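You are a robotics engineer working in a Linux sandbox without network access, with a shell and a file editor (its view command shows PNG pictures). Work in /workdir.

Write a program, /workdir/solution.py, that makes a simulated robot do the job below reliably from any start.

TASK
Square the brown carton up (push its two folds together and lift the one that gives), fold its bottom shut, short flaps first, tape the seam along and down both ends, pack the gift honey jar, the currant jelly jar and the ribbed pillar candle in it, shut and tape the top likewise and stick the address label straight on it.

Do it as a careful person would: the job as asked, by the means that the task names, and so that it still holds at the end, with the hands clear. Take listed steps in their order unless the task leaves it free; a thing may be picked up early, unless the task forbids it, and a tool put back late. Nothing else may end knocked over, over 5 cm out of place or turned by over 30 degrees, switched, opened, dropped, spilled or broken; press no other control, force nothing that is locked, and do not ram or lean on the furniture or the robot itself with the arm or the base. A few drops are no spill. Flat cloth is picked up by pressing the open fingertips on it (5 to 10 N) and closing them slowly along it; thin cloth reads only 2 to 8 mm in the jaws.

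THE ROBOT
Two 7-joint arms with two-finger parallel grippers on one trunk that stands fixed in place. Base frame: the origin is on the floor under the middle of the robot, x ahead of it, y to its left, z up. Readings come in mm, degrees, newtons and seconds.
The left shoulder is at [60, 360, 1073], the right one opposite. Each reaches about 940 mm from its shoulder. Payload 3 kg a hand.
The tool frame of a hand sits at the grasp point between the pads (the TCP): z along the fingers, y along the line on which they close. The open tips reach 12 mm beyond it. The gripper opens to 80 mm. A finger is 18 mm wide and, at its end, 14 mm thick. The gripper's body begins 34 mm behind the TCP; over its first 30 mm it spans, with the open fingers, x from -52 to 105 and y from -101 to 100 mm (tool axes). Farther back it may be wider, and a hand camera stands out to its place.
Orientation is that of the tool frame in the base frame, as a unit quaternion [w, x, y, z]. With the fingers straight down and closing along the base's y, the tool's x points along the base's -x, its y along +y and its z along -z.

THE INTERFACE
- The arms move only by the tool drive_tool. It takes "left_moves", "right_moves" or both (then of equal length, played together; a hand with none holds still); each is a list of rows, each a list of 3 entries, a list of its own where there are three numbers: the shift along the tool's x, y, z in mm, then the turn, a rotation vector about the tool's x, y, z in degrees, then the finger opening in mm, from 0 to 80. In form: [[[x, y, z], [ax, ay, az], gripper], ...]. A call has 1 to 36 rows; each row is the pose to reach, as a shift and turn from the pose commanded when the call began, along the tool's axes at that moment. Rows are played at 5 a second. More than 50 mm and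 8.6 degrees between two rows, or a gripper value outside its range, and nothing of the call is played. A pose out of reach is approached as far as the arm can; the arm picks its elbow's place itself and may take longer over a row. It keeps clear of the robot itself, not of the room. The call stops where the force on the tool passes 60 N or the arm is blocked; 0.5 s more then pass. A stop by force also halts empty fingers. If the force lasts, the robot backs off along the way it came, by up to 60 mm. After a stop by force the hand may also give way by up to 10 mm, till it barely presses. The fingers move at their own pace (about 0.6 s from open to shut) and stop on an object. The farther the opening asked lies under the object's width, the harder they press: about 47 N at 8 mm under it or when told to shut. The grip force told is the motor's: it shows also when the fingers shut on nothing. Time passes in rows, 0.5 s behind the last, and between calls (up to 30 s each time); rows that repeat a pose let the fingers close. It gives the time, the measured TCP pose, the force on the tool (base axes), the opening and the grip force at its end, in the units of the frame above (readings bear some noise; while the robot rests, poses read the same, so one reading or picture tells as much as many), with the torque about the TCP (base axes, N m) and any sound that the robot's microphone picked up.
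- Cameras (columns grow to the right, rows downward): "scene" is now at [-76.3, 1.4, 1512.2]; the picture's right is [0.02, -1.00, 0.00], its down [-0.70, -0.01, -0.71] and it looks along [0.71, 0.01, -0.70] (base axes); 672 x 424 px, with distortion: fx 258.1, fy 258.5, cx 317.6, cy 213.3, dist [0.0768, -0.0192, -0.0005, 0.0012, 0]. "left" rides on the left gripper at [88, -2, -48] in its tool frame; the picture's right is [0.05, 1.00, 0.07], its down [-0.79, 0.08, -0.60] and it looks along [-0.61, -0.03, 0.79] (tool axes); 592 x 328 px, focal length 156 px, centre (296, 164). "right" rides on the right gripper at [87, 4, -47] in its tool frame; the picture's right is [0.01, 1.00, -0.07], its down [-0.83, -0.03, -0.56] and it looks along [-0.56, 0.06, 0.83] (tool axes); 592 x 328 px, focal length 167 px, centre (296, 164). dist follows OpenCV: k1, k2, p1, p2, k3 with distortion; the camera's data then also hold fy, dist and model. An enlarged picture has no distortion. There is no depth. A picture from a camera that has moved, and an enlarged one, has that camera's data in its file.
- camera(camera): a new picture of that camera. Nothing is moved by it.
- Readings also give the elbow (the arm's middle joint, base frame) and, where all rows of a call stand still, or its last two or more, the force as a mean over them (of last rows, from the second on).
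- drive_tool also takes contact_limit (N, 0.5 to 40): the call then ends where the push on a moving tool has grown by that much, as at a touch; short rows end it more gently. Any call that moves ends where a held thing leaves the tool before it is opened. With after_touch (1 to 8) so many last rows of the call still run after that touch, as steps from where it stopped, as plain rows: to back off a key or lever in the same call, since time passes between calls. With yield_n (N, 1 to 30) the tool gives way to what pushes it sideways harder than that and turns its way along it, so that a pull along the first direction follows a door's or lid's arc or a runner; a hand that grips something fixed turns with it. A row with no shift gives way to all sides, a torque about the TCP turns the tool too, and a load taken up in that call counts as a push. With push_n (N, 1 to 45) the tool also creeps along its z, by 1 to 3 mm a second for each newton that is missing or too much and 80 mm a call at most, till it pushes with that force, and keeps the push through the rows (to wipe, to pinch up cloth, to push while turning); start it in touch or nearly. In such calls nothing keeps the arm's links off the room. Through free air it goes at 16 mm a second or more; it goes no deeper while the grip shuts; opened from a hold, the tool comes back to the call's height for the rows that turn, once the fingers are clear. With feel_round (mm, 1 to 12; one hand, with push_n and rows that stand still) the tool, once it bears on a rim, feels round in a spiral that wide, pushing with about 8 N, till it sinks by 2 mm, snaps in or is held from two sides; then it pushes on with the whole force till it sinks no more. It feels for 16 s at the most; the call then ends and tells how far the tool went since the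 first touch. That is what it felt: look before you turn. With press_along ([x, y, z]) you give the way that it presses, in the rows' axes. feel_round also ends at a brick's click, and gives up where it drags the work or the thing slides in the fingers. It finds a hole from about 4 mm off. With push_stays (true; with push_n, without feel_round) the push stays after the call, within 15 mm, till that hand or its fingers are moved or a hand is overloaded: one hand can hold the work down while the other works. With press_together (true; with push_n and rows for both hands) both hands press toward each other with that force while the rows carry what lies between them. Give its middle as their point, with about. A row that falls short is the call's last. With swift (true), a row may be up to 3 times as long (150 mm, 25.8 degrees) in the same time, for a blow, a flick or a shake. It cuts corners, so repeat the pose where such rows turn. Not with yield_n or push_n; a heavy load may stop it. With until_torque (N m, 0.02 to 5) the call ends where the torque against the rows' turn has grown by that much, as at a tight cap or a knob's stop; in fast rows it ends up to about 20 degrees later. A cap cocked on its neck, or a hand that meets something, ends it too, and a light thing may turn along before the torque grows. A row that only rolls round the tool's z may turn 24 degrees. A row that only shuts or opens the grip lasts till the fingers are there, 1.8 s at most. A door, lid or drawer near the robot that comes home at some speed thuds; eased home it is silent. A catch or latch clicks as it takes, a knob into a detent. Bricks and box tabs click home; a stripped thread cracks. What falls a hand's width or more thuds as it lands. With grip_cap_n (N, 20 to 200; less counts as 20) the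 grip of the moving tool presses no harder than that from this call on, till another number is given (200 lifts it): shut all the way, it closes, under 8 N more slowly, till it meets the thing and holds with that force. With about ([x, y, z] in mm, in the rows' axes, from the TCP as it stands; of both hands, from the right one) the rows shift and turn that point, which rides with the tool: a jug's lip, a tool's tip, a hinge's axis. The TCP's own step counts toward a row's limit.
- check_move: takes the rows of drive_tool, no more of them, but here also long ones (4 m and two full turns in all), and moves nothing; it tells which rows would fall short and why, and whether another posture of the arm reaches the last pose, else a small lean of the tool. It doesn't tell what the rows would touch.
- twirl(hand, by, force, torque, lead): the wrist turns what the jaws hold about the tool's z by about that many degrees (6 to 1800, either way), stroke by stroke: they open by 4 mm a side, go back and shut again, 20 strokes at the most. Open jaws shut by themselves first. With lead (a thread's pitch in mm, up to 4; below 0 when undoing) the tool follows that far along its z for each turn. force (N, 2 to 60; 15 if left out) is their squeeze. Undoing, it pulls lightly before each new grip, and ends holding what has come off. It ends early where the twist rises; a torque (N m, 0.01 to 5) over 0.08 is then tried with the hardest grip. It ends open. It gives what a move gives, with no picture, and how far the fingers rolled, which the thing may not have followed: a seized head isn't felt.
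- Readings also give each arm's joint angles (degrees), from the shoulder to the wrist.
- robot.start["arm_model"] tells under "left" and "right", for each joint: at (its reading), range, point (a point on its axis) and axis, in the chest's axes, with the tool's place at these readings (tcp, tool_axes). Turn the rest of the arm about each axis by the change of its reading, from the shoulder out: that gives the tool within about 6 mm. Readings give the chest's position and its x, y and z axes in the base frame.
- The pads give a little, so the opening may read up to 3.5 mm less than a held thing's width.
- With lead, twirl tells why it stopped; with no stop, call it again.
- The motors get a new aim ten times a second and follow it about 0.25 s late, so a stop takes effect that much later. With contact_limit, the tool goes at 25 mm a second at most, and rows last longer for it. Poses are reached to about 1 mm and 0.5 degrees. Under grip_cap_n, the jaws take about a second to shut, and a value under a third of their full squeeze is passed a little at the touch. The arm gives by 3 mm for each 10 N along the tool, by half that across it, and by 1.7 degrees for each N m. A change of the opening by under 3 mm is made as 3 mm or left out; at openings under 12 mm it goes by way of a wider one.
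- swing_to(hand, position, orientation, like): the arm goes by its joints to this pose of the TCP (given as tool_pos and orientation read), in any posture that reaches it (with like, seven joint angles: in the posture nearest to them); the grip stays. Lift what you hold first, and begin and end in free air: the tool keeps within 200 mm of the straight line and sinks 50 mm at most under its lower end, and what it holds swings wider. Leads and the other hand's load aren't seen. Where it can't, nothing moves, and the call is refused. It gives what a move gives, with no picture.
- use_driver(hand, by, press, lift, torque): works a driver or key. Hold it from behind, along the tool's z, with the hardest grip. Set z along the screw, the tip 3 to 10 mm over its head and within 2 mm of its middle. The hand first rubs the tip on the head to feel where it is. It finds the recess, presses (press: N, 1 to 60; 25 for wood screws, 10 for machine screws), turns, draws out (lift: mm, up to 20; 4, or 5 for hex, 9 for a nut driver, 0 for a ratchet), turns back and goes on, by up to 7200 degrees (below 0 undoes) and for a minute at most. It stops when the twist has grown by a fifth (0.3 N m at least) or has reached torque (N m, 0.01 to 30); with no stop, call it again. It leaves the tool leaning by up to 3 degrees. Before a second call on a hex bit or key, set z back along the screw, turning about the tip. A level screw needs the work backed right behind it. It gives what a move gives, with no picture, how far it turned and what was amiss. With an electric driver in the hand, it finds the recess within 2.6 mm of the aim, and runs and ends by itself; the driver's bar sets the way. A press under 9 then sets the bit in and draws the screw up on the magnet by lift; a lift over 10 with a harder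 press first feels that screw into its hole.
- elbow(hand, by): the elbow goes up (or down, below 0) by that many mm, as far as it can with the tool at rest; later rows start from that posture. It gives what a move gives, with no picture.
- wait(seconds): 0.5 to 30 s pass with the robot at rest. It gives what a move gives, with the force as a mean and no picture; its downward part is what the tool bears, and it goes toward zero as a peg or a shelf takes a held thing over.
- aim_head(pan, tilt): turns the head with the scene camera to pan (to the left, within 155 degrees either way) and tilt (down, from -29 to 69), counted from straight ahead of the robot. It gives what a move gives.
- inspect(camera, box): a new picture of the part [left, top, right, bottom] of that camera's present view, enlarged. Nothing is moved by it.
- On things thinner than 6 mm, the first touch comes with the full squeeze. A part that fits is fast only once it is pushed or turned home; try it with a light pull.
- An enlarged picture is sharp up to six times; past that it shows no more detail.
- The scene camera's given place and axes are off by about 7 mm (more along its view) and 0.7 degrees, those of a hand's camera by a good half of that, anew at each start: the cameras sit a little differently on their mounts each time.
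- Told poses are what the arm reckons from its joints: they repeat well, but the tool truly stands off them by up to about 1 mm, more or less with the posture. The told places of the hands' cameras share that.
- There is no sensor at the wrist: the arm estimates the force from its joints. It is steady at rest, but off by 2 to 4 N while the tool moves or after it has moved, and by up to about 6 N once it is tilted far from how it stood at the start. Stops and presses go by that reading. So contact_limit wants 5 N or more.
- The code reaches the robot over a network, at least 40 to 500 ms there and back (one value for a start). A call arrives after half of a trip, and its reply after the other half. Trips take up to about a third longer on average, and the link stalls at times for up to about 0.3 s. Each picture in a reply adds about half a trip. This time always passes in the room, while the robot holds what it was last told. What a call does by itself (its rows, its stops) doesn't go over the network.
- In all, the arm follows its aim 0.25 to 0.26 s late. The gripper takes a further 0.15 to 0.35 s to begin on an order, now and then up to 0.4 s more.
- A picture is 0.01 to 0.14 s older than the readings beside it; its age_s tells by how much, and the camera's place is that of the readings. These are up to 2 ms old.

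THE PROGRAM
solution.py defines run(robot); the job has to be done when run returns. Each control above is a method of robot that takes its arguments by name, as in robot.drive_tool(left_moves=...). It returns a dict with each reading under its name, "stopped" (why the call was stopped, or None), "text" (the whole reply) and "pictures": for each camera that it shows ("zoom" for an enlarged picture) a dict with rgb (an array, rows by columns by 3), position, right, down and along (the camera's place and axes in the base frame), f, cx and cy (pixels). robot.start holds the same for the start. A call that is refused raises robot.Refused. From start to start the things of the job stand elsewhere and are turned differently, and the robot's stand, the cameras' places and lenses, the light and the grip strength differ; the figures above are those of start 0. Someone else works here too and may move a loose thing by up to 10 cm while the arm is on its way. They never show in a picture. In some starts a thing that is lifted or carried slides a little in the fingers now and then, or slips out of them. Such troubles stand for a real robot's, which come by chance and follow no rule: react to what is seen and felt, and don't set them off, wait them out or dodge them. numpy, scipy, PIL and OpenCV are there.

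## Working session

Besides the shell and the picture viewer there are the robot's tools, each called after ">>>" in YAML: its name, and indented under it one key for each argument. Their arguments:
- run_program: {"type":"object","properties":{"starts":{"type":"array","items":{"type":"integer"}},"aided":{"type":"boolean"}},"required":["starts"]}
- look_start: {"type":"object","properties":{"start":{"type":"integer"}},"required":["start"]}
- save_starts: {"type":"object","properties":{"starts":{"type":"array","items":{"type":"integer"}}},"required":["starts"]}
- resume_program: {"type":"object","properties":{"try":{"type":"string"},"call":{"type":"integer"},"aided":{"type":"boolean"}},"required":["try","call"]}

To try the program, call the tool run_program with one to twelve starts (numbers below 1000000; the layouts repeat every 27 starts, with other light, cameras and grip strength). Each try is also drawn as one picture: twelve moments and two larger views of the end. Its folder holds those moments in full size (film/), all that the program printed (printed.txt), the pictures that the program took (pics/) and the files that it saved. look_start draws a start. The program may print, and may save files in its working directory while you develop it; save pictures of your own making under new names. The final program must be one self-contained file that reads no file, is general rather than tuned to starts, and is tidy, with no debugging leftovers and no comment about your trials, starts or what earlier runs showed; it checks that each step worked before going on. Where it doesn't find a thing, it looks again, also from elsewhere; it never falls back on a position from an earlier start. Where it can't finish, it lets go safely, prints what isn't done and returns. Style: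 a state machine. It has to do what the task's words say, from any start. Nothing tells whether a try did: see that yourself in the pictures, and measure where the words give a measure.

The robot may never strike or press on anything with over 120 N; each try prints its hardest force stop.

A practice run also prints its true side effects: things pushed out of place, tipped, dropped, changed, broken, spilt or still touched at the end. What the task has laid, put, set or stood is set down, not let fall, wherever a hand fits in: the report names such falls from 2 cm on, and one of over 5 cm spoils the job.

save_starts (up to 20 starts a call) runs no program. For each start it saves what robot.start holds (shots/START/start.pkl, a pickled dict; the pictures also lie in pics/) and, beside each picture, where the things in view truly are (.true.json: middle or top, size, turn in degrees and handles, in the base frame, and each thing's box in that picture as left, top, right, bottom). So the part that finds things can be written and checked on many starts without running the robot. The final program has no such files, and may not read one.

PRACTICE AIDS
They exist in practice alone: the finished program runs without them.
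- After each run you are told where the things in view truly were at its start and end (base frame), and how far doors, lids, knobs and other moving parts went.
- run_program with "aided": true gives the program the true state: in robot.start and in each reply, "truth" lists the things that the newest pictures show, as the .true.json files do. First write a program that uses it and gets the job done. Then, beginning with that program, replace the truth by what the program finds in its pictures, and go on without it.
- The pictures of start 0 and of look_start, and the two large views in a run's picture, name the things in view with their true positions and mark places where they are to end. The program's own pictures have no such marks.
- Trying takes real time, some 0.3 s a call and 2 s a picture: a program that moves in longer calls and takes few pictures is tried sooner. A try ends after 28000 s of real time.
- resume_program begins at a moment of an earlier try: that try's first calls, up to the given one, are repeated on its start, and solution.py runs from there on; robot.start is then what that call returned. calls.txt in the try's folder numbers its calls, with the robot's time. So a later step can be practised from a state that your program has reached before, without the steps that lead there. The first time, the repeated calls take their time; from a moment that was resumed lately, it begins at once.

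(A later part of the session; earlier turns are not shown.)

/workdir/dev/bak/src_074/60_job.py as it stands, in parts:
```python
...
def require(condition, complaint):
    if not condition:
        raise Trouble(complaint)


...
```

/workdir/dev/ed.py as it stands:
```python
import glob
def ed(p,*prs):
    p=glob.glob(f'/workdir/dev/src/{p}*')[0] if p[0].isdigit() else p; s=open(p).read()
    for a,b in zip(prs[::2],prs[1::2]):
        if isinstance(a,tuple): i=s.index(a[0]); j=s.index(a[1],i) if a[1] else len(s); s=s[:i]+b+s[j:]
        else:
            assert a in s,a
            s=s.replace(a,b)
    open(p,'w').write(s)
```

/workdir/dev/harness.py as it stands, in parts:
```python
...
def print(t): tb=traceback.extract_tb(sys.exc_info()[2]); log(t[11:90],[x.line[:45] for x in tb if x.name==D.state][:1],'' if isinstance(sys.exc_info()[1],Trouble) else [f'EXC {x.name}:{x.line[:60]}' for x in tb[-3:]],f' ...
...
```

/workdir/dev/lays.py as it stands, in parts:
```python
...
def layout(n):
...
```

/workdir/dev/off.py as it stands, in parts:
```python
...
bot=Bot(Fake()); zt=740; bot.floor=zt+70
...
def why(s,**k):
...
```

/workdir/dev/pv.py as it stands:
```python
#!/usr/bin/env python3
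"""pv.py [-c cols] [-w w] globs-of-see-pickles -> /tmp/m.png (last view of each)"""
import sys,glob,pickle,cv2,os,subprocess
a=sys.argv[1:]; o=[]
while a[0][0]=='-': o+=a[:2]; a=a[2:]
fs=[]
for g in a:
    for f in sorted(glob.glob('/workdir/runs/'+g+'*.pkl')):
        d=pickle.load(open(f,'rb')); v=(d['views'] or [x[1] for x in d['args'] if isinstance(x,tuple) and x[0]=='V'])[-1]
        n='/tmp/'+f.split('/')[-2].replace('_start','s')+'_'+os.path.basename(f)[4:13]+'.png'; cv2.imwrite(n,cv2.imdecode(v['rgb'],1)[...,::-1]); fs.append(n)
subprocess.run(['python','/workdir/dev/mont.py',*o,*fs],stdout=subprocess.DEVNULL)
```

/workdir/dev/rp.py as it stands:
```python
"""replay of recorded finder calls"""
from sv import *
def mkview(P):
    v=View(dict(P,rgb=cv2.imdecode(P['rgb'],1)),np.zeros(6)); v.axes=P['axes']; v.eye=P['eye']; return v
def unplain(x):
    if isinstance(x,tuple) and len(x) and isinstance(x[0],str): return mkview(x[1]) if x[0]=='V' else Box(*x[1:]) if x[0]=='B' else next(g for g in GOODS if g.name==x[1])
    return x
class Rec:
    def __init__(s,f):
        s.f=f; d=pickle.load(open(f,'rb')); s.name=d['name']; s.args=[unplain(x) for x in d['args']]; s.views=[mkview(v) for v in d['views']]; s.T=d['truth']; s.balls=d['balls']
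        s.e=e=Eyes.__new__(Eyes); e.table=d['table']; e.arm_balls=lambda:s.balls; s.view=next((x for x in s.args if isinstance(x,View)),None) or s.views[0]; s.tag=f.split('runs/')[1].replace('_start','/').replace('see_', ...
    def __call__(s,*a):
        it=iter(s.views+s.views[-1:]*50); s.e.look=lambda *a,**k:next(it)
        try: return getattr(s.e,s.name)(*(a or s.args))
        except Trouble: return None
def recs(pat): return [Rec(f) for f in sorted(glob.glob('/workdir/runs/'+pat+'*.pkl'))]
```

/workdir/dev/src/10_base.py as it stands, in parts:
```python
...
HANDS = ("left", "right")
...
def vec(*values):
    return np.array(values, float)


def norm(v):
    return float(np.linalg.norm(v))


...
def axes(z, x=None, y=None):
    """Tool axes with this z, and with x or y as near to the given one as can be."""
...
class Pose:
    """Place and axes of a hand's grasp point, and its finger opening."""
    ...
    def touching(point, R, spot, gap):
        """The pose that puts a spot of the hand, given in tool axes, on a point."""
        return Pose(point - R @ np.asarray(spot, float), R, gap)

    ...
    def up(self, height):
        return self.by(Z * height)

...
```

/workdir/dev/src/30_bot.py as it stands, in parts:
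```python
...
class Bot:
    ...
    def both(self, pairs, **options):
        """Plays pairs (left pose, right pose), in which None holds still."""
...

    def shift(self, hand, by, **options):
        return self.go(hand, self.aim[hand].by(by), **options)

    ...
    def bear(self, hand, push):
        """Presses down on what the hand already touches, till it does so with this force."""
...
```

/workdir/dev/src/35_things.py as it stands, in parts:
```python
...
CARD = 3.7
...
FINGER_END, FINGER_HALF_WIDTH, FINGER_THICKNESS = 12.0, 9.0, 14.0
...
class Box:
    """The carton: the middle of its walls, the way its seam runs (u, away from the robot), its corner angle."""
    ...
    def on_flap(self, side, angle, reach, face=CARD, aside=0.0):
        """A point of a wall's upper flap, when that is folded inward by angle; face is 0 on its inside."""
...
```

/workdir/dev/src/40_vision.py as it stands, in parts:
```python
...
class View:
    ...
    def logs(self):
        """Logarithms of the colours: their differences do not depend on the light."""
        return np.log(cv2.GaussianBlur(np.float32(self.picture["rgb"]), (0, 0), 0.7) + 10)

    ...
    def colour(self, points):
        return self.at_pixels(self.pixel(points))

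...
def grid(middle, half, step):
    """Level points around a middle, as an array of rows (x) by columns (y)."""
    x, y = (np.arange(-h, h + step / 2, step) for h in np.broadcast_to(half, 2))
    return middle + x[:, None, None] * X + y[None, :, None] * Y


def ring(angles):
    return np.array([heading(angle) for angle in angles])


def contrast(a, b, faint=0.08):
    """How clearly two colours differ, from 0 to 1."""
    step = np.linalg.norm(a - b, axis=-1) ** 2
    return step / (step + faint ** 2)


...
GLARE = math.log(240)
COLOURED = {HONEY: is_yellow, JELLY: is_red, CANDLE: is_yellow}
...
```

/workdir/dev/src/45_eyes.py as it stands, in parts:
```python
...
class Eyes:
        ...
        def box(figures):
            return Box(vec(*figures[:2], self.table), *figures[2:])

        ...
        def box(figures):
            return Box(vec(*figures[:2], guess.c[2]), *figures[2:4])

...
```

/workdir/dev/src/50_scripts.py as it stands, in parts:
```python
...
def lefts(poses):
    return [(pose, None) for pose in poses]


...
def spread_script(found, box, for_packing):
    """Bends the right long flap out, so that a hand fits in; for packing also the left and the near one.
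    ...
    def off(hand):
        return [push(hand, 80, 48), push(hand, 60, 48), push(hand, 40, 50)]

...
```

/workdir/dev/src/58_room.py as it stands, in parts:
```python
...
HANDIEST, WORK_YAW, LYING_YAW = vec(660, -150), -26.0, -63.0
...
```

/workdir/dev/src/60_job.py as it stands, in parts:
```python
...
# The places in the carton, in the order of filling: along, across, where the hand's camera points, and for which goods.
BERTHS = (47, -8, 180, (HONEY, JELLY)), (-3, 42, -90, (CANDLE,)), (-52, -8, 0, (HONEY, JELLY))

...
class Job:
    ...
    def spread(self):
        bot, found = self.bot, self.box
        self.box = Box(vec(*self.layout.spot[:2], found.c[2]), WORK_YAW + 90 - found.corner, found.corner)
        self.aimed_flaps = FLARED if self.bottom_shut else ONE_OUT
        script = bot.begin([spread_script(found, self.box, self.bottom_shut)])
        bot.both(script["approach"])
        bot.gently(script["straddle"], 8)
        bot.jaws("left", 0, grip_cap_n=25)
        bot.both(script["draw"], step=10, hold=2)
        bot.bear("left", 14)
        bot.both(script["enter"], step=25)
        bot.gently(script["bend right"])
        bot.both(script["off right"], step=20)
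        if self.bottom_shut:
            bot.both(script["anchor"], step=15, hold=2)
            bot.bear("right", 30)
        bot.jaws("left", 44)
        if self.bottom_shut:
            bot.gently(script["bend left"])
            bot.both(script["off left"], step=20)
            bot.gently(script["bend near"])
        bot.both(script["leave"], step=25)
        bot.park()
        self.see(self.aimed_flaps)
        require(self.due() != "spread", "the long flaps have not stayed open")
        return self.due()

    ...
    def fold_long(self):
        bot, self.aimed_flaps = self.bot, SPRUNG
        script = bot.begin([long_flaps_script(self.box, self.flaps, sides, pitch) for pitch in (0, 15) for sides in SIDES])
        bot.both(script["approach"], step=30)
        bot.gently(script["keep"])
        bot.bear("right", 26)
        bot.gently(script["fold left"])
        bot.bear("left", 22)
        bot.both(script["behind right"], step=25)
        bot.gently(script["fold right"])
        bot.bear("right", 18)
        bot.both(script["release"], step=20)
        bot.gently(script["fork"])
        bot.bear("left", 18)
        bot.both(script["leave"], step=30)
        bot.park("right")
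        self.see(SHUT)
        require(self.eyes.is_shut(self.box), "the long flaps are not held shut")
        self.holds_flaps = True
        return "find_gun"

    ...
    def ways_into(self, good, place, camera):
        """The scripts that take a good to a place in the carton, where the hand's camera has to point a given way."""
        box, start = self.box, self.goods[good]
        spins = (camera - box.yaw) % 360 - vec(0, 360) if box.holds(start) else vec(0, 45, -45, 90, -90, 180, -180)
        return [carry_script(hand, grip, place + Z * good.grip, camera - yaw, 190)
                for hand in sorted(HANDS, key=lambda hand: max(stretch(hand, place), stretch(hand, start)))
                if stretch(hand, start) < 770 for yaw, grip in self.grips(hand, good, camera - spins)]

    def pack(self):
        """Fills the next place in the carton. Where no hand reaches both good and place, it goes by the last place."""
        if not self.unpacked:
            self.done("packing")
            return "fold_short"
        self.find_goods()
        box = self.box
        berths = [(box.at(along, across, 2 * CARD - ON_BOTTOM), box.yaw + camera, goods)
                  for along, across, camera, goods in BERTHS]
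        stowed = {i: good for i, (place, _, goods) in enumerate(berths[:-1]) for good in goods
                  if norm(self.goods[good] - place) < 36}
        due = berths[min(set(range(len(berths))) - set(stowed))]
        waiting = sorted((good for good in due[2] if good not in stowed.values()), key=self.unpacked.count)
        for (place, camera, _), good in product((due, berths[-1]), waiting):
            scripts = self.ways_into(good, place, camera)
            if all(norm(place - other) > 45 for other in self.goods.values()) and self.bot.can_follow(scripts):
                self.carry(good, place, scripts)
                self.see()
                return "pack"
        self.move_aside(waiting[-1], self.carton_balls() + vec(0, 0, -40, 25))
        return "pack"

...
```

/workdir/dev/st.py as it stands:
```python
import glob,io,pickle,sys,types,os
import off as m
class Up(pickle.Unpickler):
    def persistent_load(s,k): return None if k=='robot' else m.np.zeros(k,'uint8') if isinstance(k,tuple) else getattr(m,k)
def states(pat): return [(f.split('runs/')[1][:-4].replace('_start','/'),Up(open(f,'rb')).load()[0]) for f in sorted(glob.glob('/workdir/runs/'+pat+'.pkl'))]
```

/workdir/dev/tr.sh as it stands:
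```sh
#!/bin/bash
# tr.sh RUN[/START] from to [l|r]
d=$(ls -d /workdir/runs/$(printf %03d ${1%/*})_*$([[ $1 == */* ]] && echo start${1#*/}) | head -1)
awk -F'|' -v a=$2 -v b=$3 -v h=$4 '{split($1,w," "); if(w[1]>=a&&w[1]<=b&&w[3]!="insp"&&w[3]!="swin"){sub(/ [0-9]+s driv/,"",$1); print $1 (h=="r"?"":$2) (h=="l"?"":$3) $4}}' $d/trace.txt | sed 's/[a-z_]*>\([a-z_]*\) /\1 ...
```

View /tmp/m.png

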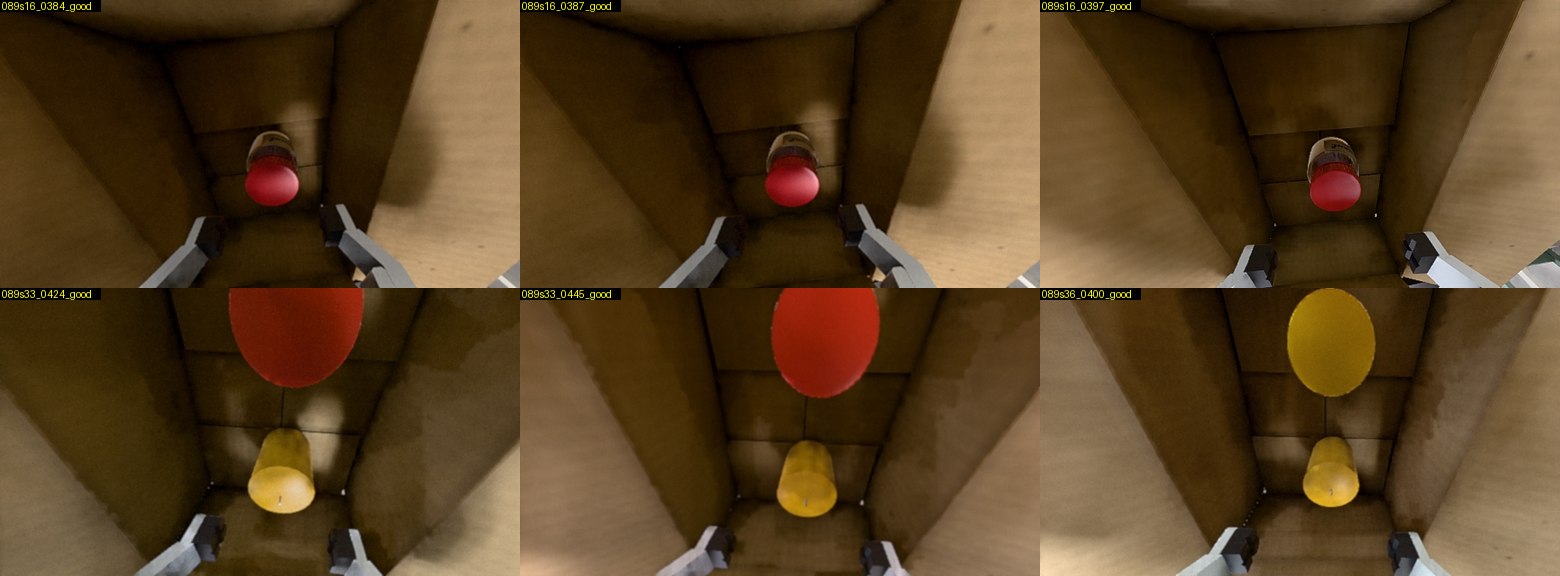

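```bash
cd /workdir/dev && grep -n "def pusher" -A12 src/50_scripts.py; grep -n "def spread_script" -A42 src/50_scripts.py; for d in ../runs/089_*; do echo "${d##*_start}: $(sed -n '/=find_side_up/,/=pack/p' $d/log.txt | grep upri | sed -E 's/ +upri //; s/ tilt 90//; s/nan/n/g' | tr '\n' '|')"; done
```

```text
29:def pusher(point, out, lean, side, gap=80.0, pitch=0.0):
30-    """An open hand outside a flap, its inner finger on a point.
31-
32-    The hand leans outward by lean and is turned about out by pitch; side picks where its camera is.
33-    """
34-    R = turn(out, pitch) @ axes(leaning(out, lean), y=out * side)
35-    corner = FINGER_HALF_WIDTH * min(1.0, abs(pitch) / 10) * -np.sign(R[2, 0])
36-    return Pose.touching(point, R, (corner, -side * (gap / 2 + FINGER_THICKNESS), FINGER_END), gap)
37-
38-
39-def square_script(flat, lying):
40-    """The left finger stops the left fold; the right hand takes the right fold, lifts it and leans it over.
41-
95:def spread_script(found, box, for_packing):
96-    """Bends the right long flap out, so that a hand fits in; for packing also the left and the near one.
97-
98-    The left hand pinches its flap, draws the carton from where it is found to box, and holds it for the right hand.
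99-    Then the right hand holds it for the left.
100-    """
101-    def pinch(box):
102-        return Pose(box.on_flap(LEFT, 0, 70, CARD / 2, -45), axes(-Z, x=-box.u), 0)
103-
104-    def right(angle):
105-        return Pose.touching(box.on_flap(RIGHT, angle, 62, 0, 45), axes(-Z, x=-box.v),
106-                             (FINGER_HALF_WIDTH, 0, FINGER_END), 0)
107-
108-    def left(angle):
109-        return Pose.touching(box.on_flap(LEFT, angle, 60, 0, -45), axes(-Z, x=-box.u), (0, -22, FINGER_END), 44)
110-
111-    def near(angle):
112-        return Pose.touching(box.on_flap(NEAR, angle, 66, 0, 62), axes(-Z, x=-box.u),
113-                             (FINGER_HALF_WIDTH, 0, FINGER_END), 0)
114-
115-    script = {"approach": [(pinch(found).up(55).jaws(44), right(10).by(Z * 60 - box.v * 110))],
116-              "straddle": lefts([pinch(found).jaws(44)]),
117-              "draw": lefts([pinch(found).up(4), pinch(box).up(4), pinch(box).up(-2)]),
118-              "enter": rights([right(10).up(45), right(10)]),
119-              "bend right": rights([right(-angle) for angle in range(0, 121, 15)]),
120-              "off right": rights([right(-90), right(-60), right(-40)])}
121-    if not for_packing:
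122-        return {**script, "leave": [(pinch(box).up(60).jaws(44), right(-40).up(80))]}
123-    anchor = Pose.touching(box.at(30, -HALF_WIDTH, LONG_HINGE[1] + 1), axes(leaning(-box.v, 28), x=-box.v),
124-                           (FINGER_HALF_WIDTH, 0, FINGER_END), 60)
125-    return {**script,
126-            "anchor": rights([anchor.up(25), anchor.up(-3)]),
127-            "bend left": lefts([left(-angle) for angle in np.linspace(0, 100, 8)]),
128-            "off left": lefts([left(-80), left(-55), left(-35), left(-35).up(65), near(26).up(45), near(26)]),
129-            "bend near": lefts([near(angle) for angle in (0, -20, -42)]),
130-            "leave": lefts([near(-15), near(10)]) + [(near(10).up(70), anchor.by(Z * 110 - box.v * 40))]}
131-
132-
133-def short_flaps_script(found, box, first, flared, furthest):
134-    """Creases the short flaps inward: the left hand the near one, the right hand the far one.
135-
136-    While the hand named first does so, the other one pinches its own flap and pulls the carton square by it, into box.
137-    Then the first holds the carton down by the edge of its wall.
15: 669,-145,-28,92 [n,n,n,n] e -5,2,0,-5 [9,-5,-0,1] fit 0.35|669,-145,-28,88 [n,n,n,n] e 2,1,1,-0 [90,90,91,93] fit 0.44|673,-182,-12,92 [n,n,n,n] e 2,-0,-0,-0 [10,2,0,-1] fit 0.57|658,-153,-29,92 [n,n,n,n] e 2,0,0,0 [-18,1,-51,-72] fit 0.57|
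16: 688,-185,-14,92 [n,n,n,n] e 0,-0,0,-0 [7,1,-1,-1] fit 0.52|646,-167,-19,92 [n,n,n,n] e 1,-1,0,0 [5,1,-54,-74] fit 0.46|
18: 687,-185,-14,92 [n,n,n,n] e 0,-1,-0,-0 [9,1,-1,-1] fit 0.57|666,-156,-28,92 [n,n,n,n] e 1,-0,-0,-0 [-18,1,-52,-71] fit 0.54|
19: 696,-184,-14,92 [n,n,n,n] e 1,-0,-0,0 [10,1,-1,-1] fit 0.57|660,-165,-21,92 [n,n,n,n] e 0,-1,0,0 [2,0,-52,-70] fit 0.56|
27: 
30: 672,-186,-15,92 [n,n,n,n] e -0,0,-0,-1 [10,0,0,-0] fit 0.54|661,-153,-28,92 [n,n,n,n] e -0,0,0,-0 [-18,0,-52,-71] fit 0.53|
31: 
32: 
33: 680,-214,-16,92 [n,n,n,n] e -1,0,0,-0 [8,1,-0,-1] fit 0.59|668,-186,-28,92 [n,n,n,n] e 0,0,-0,0 [-19,1,-53,-71] fit 0.56|
36: 702,-183,-14,92 [n,n,n,n] e -0,0,0,-0 [12,2,0,-1] fit 0.61|691,-156,-28,92 [n,n,n,n] e -1,0,0,-0 [-18,2,-51,-70] fit 0.59|
37: 691,-182,-14,92 [n,n,n,n] e 2,-0,0,0 [11,1,0,-1] fit 0.56|658,-164,-21,92 [n,n,n,n] e 1,-1,-0,1 [-3,0,-52,-71] fit 0.52|
38: 698,-182,-14,92 [n,n,n,n] e -1,-1,-0,-1 [7,1,-0,-1] fit 0.58|669,-156,-27,92 [n,n,n,n] e -0,-0,-0,-0 [-19,1,-53,-72] fit 0.54|
```

```bash
cd /workdir/dev && cat > t12.py <<'EOF'
from st import *
import off
from off import *
S=[x for x in states('089_start[13][0356789]/st_03*_spread')]
for n,j in S[:5]:
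    off.bot=j.bot; found=j.box; box=Box(vec(*j.layout.spot[:2], found.c[2]), WORK_YAW + 90 - found.corner, found.corner)
    s=spread_script(found,box,True); print(n,box.c,why(s))
    for sd,aside in ((1,0),(1,15),(-1,15)):
        def near(angle): return Pose.touching(box.on_flap(NEAR, angle, 66, 0, aside), axes(-Z, x=box.v*sd), (0, sd*30, FINGER_END), 60)
        t=dict(s); t['off left']=s['off left'][:4]+lefts([near(26).up(45),near(26)]); t['bend near']=lefts([near(a) for a in (0,-20,-42)]); t['leave']=lefts([near(-15),near(10)])+[(near(10).up(70),s['leave'][-1][1])]
        print('  ',sd,aside,(near(0).p-box.c)@box.u,why(t))
EOF
python t12.py | cut -c1-210; ./tr.sh 89/36 100 105 | cut -c1-150; ./tr.sh 89/37 132 135 | cut -c1-150; sed -n '/=spread@111/,/=fold_short@142/p' ../runs/089_start37/log.txt | cut -c1-120;  sed -n '/=find_tube/,/=spread@113/p' ../runs/089_start36/log.txt | cut -c1-120
```

```text
089/16/st_0340_spread [ 670. -150.  798.] 22 | left 40 (j4 40 @approach0; trunk 57 @straddle0) | right 46 (j4 46 @leave2; trunk 108 @aloft) | apart 50 @enter0 top/wside hh 9
   1 0 -140.0 22 | left 40 (j4 40 @approach0; trunk 57 @straddle0) | right 46 (j4 46 @leave2; trunk 108 @aloft) | apart 45 @off left5 flange/wside hh 9
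   1 15 -140.4536869128383 22 | left 40 (j4 40 @approach0; trunk 57 @straddle0) | right 46 (j4 46 @leave2; trunk 108 @aloft) | apart 50 @enter0 top/wside hh 9
   -1 15 -140.4536869128383 22 | left 23 (j7 23 @leave2; trunk 30 @off left5) | right 47 (j4 47 @leave2; trunk 137 @aloft) | apart 49 @off left4 cam/wside hh 9
089/19/st_0355_spread [ 680. -150.  782.] 22 | left 38 (j4 38 @approach0; trunk 63 @straddle0) | right 47 (j6 47 @anchor1; trunk 111 @aloft) | apart 48 @enter0 top/wside hh 9
   1 0 -140.00000000000003 22 | left 38 (j4 38 @approach0; trunk 63 @straddle0) | right 47 (j4 47 @leave2; trunk 113 @aloft) | apart 54 @enter1 knob/wside hh 9
   1 15 -140.59589552911143 22 | left 38 (j4 38 @approach0; trunk 63 @straddle0) | right 47 (j6 47 @anchor1; trunk 111 @aloft) | apart 48 @enter0 top/wside hh 9
   -1 15 -140.59589552911143 22 | left 25 (j7 25 @leave2; trunk 27 @off left5) | right 48 (j4 48 @leave2; trunk 135 @aloft) | apart 48 @off left4 cam/wside hh 9
089/30/st_0377_spread [ 660. -150.  789.] 22 | left 45 (j4 45 @approach0; trunk 58 @straddle0) | right 44 (j4 44 @leave2; trunk 104 @aloft) | apart 46 @off left4 end-/wside hh 9
   1 0 -139.99999999999997 22 | left 45 (j4 45 @approach0; trunk 58 @straddle0) | right 43 (j4 43 @leave2; trunk 106 @aloft) | apart 52 @off left5 flange/wside hh 9
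   1 15 -140.37628226595353 22 | left 45 (j4 45 @approach0; trunk 58 @straddle0) | right 44 (j4 44 @leave2; trunk 104 @aloft) | apart 48 @enter0 top/wside hh 9
   -1 15 -140.37628226595353 22 | left 22 (j7 22 @leave2; trunk 29 @off left5) | right 45 (j4 45 @leave2; trunk 128 @aloft) | apart 46 @off left4 cam/wside hh 9
089/33/st_0362_spread [ 670. -180.  797.] 22 | left 34 (j4 34 @approach0; trunk 54 @straddle0) | right 45 (j4 45 @leave2; trunk 112 @aloft) | apart 50 @enter0 top/wside hh 9
   1 0 -139.99999999999994 22 | left 34 (j4 34 @approach0; trunk 54 @straddle0) | right 45 (j4 45 @leave2; trunk 112 @aloft) | apart 50 @enter0 top/wside hh 9
   1 15 -140.4798129245717 22 | left 34 (j4 34 @approach0; trunk 54 @straddle0) | right 45 (j4 45 @leave2; trunk 112 @aloft) | apart 50 @enter0 top/wside hh 9
   -1 15 -140.4798129245717 21 | left 22 (j7 22 @leave2; trunk 23 @off left5) | right 47 (j4 47 @leave2; trunk 143 @aloft) | apart 45 @off left4 cam/wside hh 9
089/36/st_0307_spread [ 690. -150.  780.] 22 | left 37 (j4 37 @approach0; trunk 63 @straddle0) | right 48 (j6 48 @anchor1; trunk 112 @aloft) | apart 50 @enter0 top/wside hh 9
   1 0 -140.00000000000003 22 | left 37 (j4 37 @approach0; trunk 63 @straddle0) | right 48 (j6 48 @anchor1; trunk 112 @aloft) | apart 49 @off left5 flange/wside hh 9
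   1 15 -140.40687158020756 22 | left 37 (j4 37 @approach0; trunk 63 @straddle0) | right 48 (j6 48 @anchor1; trunk 112 @aloft) | apart 50 @enter0 top/wside hh 9
   -1 15 -140.40687158020756 22 | left 23 (j7 23 @leave2; trunk 35 @off left5) | right 46 (j2 46 @leave1; trunk 142 @aloft) | apart 50 @off left4 cam/wside hh 9
100 spread draw l* 682,-65,977 F2,0,4 T0,0.3,0 g3.4/24 r 674,-320,1039 F0,2,1 T-0.2,0,0.2 g0/1 
101 bear l* 682,-65,977 F3,0,8 T0,0.4,0 g3.4/24 r 674,-320,1040 F0,2,1 T-0.2,0,0.2 g0/1 
102 bear l* 683,-66,977 F1,1,12 T0,0.3,0 g3.4/24 r 674,-320,1040 F0,2,1 T-0.2,0,0.2 g0/1 
103 spread enter l 682,-66,977 F3,0,11 T0,0.1,0 g3.4/24 r* 703,-214,980 F1,0,0 T-0.1,0.1,0.1 g0/2 
104 gently bend right l 678,-75,978 F-2,-4,3 T-0.2,0.1,-0.4 g6.8/22 r* 690,-276,950 F3,7,2 T-0.4,-0.1,0 g0/2 TOUCH
105 186s wait back_off l 678,-75,978 F-2,-4,3 T-0.3,0,-0.4 g6.6/23 r 690,-276,950 F3,7,2 T-0.4,0,0.1 g0/2 
133 fold_short approach l* 567,-123,1036 F-1,1,-1 T-0.3,0,-0.1 g43.5/0 r* 816,-235,1056 F0,0,0 T0,0,0.1 g0/25 
134 gently straddle l* 567,-123,984 F-2,0,2 T0.2,-0.1,0.1 g43.5/0 r 816,-236,1056 F0,0,0 T-0.1,0.1,-0.1 g0/25 TOUCH
135 270s wait back_off l 567,-123,984 F-2,0,2 T0.1,0,0.1 g43.5/0 r 816,-236,1056 F0,0,0 T-0.1,0.1,-0.1 g0/25 
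=spread@111
   upri 670,-147,-20,88 [nan,nan,nan,nan] tilt 90 e 8,-4,-0,-5 [-1,0,-0,-71] fit 0.56
=fold_short@130
fold_short: a hand met something in its way ['bot.gently(script["straddle"], 8)']  @134
=find_carton@140
   upri 670,-147,-20,88 [nan,nan,nan,nan] tilt 90 e 9,-4,-0,-4 [-1,0,0,-73] fit 0.46
=fold_short@142
=find_tube@90
   lyin 694,-101,-26,88 fit 0.31 FAIL
   upri 679,-140,-26,88 [nan,nan,nan,nan] tilt 90 e 10,-6,0,-9 [-1,1,-0,-0] fit 0.59
=spread@92
spread: a hand met something in its way ['bot.gently(script["bend right"])']  @104
=find_carton@111
   upri 689,-187,-39,88 [nan,nan,nan,nan] tilt 90 e -3,3,1,3 [-1,0,-1,-11] fit 0.63
=spread@113
```

```bash
cd /workdir/dev && cat > e1.py <<'EOF'
from ed import ed
import re
ed('50', '''        return Pose.touching(box.on_flap(NEAR, angle, 66, 0, 62), axes(-Z, x=-box.u),
                             (FINGER_HALF_WIDTH, 0, FINGER_END), 0)
''','''        return Pose.touching(box.on_flap(NEAR, angle, 66, 0), axes(-Z, x=box.v), (0, 35, FINGER_END), 70)
''', 'box.on_flap(LEFT, 0, 70, CARD / 2, -45)','box.on_flap(LEFT, 0, 70, CARD / 2, -35)','box.on_flap(RIGHT, angle, 62, 0, 45)','box.on_flap(RIGHT, angle, 64, 0, 38)',
'box.on_flap(LEFT, angle, 60, 0, -45)','box.on_flap(LEFT, angle, 60, 0, -35)')
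ed('30','''    def shift(self, hand, by''','''    def reach(self, pairs):
        """Takes open jaws round a thing, and gives up where they meet something on the way."""
        self.both(pairs, step=10, hold=2, contact_limit=9)
        require(all(norm(goal.p - self.aim[hand].p) < 4 for hand, goal in zip(HANDS, pairs[-1]) if goal),
                "a hand met something in its way")

    def shift(self, hand, by''')
f='/workdir/dev/src/60_job.py'; s=open(f).read(); s,n=re.subn(r'bot\.gently\((script\["(?:reach|straddle)"\]), (?:8|10)\)',r'bot.reach(\1)',s); print(n); open(f,'w').write(s)
ed('60','''        bot.bear("left", 14)
        bot.both(script["enter"]''','''        bot.bear("left", 18)
        bot.both(script["enter"]''',
'(-52, -8, 0, (HONEY, JELLY))','(-48, -8, 0, (HONEY, JELLY))','(-3, 42, -90, (CANDLE,))','(0, 42, -90, (CANDLE,))',
'''        for (place, camera, _), good in product((due, berths[-1]), waiting):
            scripts = self.ways_into(good, place, camera)
''','''        for (place, camera, goods), good in product((due, berths[-1]), waiting):
            scripts = self.ways_into(good, place, camera) if good in goods else []
''')
EOF
python e1.py; grep -n "gently" src/60_job.py | grep -v '\])$'; sed -i '/for sd,aside/,$d' t12.py; python t12.py | cut -c1-210; cat > tgn.py <<'EOF'
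import rp,sys
from sv import *
bad=[];n=0
for r in rp.recs(sys.argv[1]+'/see_*_good_near'):
    g=r.args[0]; t=[t for k,t in r.T.items() if g.name in k]
    if not t: continue
    p=vec(*t[0]['centre'][:2]); b=r(); n+=1
    if b is None or norm(b[:2]-p)>8: bad.append(f"{r.tag[1:11]}{g.name[:3]}{'H' if r.view.eye[2]<1300 else 'S'}:{None if b is None else int(norm(b[:2]-p))}/{norm(r.args[1][:2]-p):.0f}")
print(n,*bad)
EOF
python tgn.py '089_*'
```

```text
8
288:        bot.gently(script["push"], 14)
634:        bot.gently(script["push"], 16)
089/16/st_0340_spread [ 670. -150.  798.] 22 | left 35 (j4 35 @approach0; trunk 57 @straddle0) | right 46 (j4 46 @leave2; trunk 106 @aloft) | apart 54 @off left5 flange/wside hh 5
089/19/st_0355_spread [ 680. -150.  782.] 22 | left 34 (j4 34 @approach0; trunk 63 @straddle0) | right 47 (j6 47 @anchor1; trunk 112 @aloft) | apart 56 @enter1 knob/l7 hh 6
089/30/st_0377_spread [ 660. -150.  789.] 22 | left 41 (j4 41 @approach0; trunk 57 @straddle0) | right 43 (j4 43 @leave2; trunk 102 @aloft) | apart 53 @off left5 flange/wside hh 5
089/33/st_0362_spread [ 670. -180.  797.] 22 | left 29 (j4 29 @approach0; trunk 53 @straddle0) | right 46 (j4 46 @leave2; trunk 108 @aloft) | apart 49 @off left5 flange/wside hh 5
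089/36/st_0307_spread [ 690. -150.  780.] 22 | left 32 (j4 32 @approach0; trunk 62 @straddle0) | right 48 (j6 48 @anchor1; trunk 112 @aloft) | apart 50 @off left5 flange/wside hh 5
125 89/16/0384jelH:None/4 89/16/0403jelS:None/8 89/16/0480honH:10/5 89/19/0066pilH:13/57 89/33/0424pilH:None/1 89/33/0427pilH:None/1 89/33/0430pilH:None/1 89/33/0433pilH:None/1 89/33/0438pilS:None/1 89/33/0445pilH:10/4 89/33/0451pilS:None/4 89/33/0458pilH:9/4 89/33/0464pilS:None/4 89/33/0471pilH:12/4 89/33/0478pilH:8/13 89/36/0406pilS:None/1 89/36/0413pilH:12/7 89/36/0420pilH:10/13 89/36/0426pilS:None/13 89/36/0433pilH:12/7 89/36/0440pilH:12/12 89/37/0362honH:None/2
```

```bash
cd /workdir/dev && cat > e1.py <<'EOF'
from ed import ed
ed('50', 'box.on_flap(LEFT, 0, 70, CARD / 2, -35)','box.on_flap(LEFT, 0, 70, CARD / 2, -45)','box.on_flap(RIGHT, angle, 64, 0, 38)','box.on_flap(RIGHT, angle, 64, 0, 45)',
'box.on_flap(LEFT, angle, 60, 0, -35)','box.on_flap(LEFT, angle, 60, 0, -45)')
ed('60','''            self.goods[good] = last = vec(*self.let_go_at[:2], eyes.table)
''','''            self.goods[good] = vec(*self.let_go_at[:2], eyes.table)
            half, ground = (150, 0) if good in self.unpacked else (45, 2 * CARD)
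            last = self.goods[good] + Z * ground
''','''                half = 150 if good in self.unpacked else 45
''','')
EOF
python e1.py; cat > t13.py <<'EOF'
import rp,sys
from sv import *
np.set_printoptions(precision=2)
for pat in ('089_start16/see_0384','089_start33/see_0424','089_start37/see_0362','089_start27/see_00[23]?_good_jel'):
  for r in rp.recs(pat)[:1]:
    g=r.args[0]; t=[t for k,t in r.T.items() if g.name in k][0]; view=r.view; radius=g.radius; coloured=COLOURED[g]
    places=grid(vec(*t['centre'][:2],r.args[1][2]+g.top),5,1).reshape(-1,3); spokes=ring(range(0,360,12))
    def around(radius, down=0, every=1): return view.colour(places[:, None] + spokes[::every] * radius - Z * down)
    c1=coloured(around(0.7*radius,every=5)).mean(1); side=around(radius-3,8); c2=(coloured(side)|(side[...,0]>GLARE)).mean(1)
    inside = around(0.75 * radius); own = np.median(inside, 1, keepdims=True)
    plain = 1 - contrast(inside[..., :2], own[..., :2], 0.3).mean(1)
    far = (places - view.eye)[:, :2] @ spokes[:, :2].T > 0
    rim = (contrast(around(radius - 1.3), around(radius + 1.3), 0.2) * np.where(far, 1.6, 0.4)).mean(1)
    apart = 2 * (contrast(around(radius + 4), own, 0.6) * far).mean(1); i=rim.argmax()
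    print(r.tag,places[i,:2]-t['centre'][:2],vec(c1[i],c2[i],plain[i],rim[i],apart[i]),np.exp(own[i,0])-10,np.exp(inside[i].max(0))-10,np.exp(np.median(view.logs[::8, ::8, 0]))-10)
EOF
python t13.py;  python pv.py -c 2 -w 600 '089_start37/see_0362' '089_start27/see_00[23]?_good_jel'
```

```text
089/16/0384_good_near_jel [ 3. -2.] [0.83 0.87 0.51 0.9  0.85] [117.99  12.67  16.  ] [210.46 120.54 127.1 ] 52.580433
089/33/0424_good_near_pil [0. 0.] [0.5  0.77 0.84 0.98 0.94] [214.69 171.34  76.55] [227.41 195.05 138.59] 69.03548
089/37/0362_good_near_hon [-1. -1.] [0.33 1.   0.93 0.93 0.7 ] [254.48 233.52 187.11] [254.94 248.2  229.1 ] 113.50148
089/27/0034_good_jel [-1.  0.] [1.   1.   0.99 0.73 0.51] [195.66  60.46  68.66] [201.46  65.19  72.95] 125.218094
```

View /tmp/m.png

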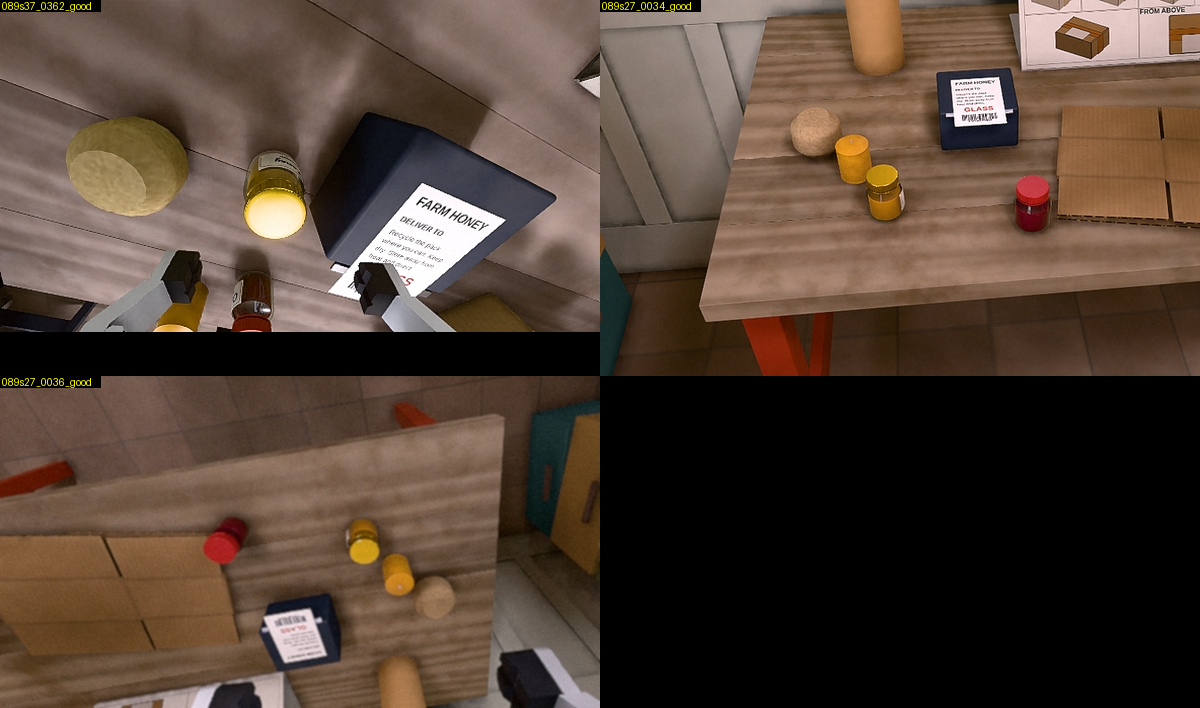

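```bash
cd /workdir/dev && wc -l src/*.py && grep -n "def round_tops" -A 75 src/40_vision.py
```

```text
   117 src/10_base.py
    92 src/20_arm.py
   233 src/30_bot.py
    67 src/35_things.py
   292 src/40_vision.py
   265 src/45_eyes.py
   314 src/50_scripts.py
   181 src/55_tape.py
    50 src/57_label.py
   106 src/58_room.py
   685 src/60_job.py
  2402 total
130:def round_tops(view, places, radius, coloured, least):
131-    """Those of the places that are the top of a plain coloured cylinder, the clearest first; glare may whiten a part."""
132-    def around(radius, down=0, every=1):
133-        return view.colour(places[:, None] + spokes[::every] * radius - Z * down)
134-
135-    places, spokes = places.reshape(-1, 3), ring(range(0, 360, 12))
136-    places = places[(coloured(around(0.7 * radius, every=5)).mean(1) > 0.6) & view.shows(places)]
137-    side = around(radius - 3, 8)
138-    places = places[(coloured(side) | (side[..., 0] > GLARE)).mean(1) > 0.92]
139-    inside = around(0.75 * radius)
140-    own = np.median(inside, 1, keepdims=True)
141-    plain = 1 - contrast(inside[..., :2], own[..., :2], 0.3).mean(1)
142-    far = (places - view.eye)[:, :2] @ spokes[:, :2].T > 0
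143-    rim = (contrast(around(radius - 1.3), around(radius + 1.3), 0.2) * np.where(far, 1.6, 0.4)).mean(1)
144-    apart = 2 * (contrast(around(radius + 4), own, 0.6) * far).mean(1)
145-    light = own[:, 0, 0] > np.median(view.logs[::8, ::8, 0]) - 0.2
146-    score, found = plain * rim * np.sqrt(apart) * light, []
147-    for i in np.argsort(-score)[:(score > least).sum()]:
148-        if all(norm(places[i] - other) > 2.1 * radius for other in found):
149-            found.append(places[i])
150-    return found
151-
152-
153-def has_neck(view, top):
154-    """Whether the colour changes down the side under a round top, as on a jar but not on a candle."""
155-    sides = top + ring(azimuth(view.eye - top) + np.arange(-60, 61, 15)) * 22
156-    green = view.colour(sides[:, None] - np.arange(10, 35)[:, None] * Z)[..., 1]
157-    return np.sort(np.ptp(green, axis=1))[:5].mean() > 0.22
158-
159-
160-def light_oblongs(view, points, level, step):
161-    """The patches among level points that are lighter than level and have the label's size."""
162-    light = broad(ndimage.binary_fill_holes(view.colour(points).min(-1) > level), 9 / step)
163-    for patch in patches(light, points, 7000 / step ** 2):
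164-        middle, yaw, length, width = rectangle(patch)
165-        if abs(length / 2 - LABEL_HALF_LENGTH) < 6 and abs(width / 2 - LABEL_HALF_WIDTH) < 5:
166-            yield Box(middle, yaw)
167-
168-
169-def lightness_beside(view, label, wider):
170-    """How light it is along the long sides of a label's place, this far outside them."""
171-    spots = [label.at(along, side * (LABEL_HALF_WIDTH + wider)) for side in (-1, 1) for along in range(-50, 51, 10)]
172-    return np.median(np.exp(view.colour(np.array(spots)).min(-1)))
173-
174-
175-def shows_tape(view, box, spots):
176-    """Whether spots (along, up) on the carton's middle line are more orange than the card on both sides."""
177-    def orange(across):
178-        return view.colour(np.array([box.at(along, across, up) for along, up in spots])) @ vec(3, -2, -1)
179-
180-    return (np.minimum(orange(-5), orange(5)) > (orange(-52) + orange(52)) / 2 + 0.18).mean() > 0.85
181-
182-
183-# ---------------------------------------------------------------- fitting the carton to a picture
184-
185-def slabs(box, upper, lower):
186-    """Walls and flaps of an upright carton, each as a corner and three edges; upper and lower are flap angles."""
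187-    parts = []
188-    for wall, up, down in zip(WALLS, upper, lower):
189-        half, rim = (LONG_HINGE[0], SHORT_HINGE[1]) if wall[0] else (SHORT_HINGE[0], LONG_HINGE[1])
190-        for angle, length, width, mirror in ((0, -2 * rim, half, 1), (up, FLAP - 1, half - 3, 1), (down, FLAP - 1, half - 3, -1)):
191-            spots = ((0, 0, -width), (length, 0, -width), (0, 0, width), (0, CARD, -width))
192-            corner, *ends = ((box.on_flap(wall, angle, *spot) - box.c) * vec(1, 1, mirror) for spot in spots)
193-            parts.append([box.c + corner, *(end - corner for end in ends)])
194-    return np.array(parts)
195-
196-
197-def lying_slabs(box):
198-    """The same of a carton that lies on a long wall, whose middle is box.c."""
199-    tube = Box(heading(box.corner) * LONG_HINGE[0] + Y * CARD, 0, box.corner)
200-    parts = slabs(tube, [0] * 4, [0] * 4) @ np.array([box.u, Z, -box.v])
201-    parts[:, 0] += box.c
202-    return parts
203-
204-
205-EDGE_MARKS = np.array([[(1, t, end, face), (0, 1, 0, 0)] for t in np.linspace(0.08, 0.92, 7) for end in (0, 1) for face in (0, 1)]
```

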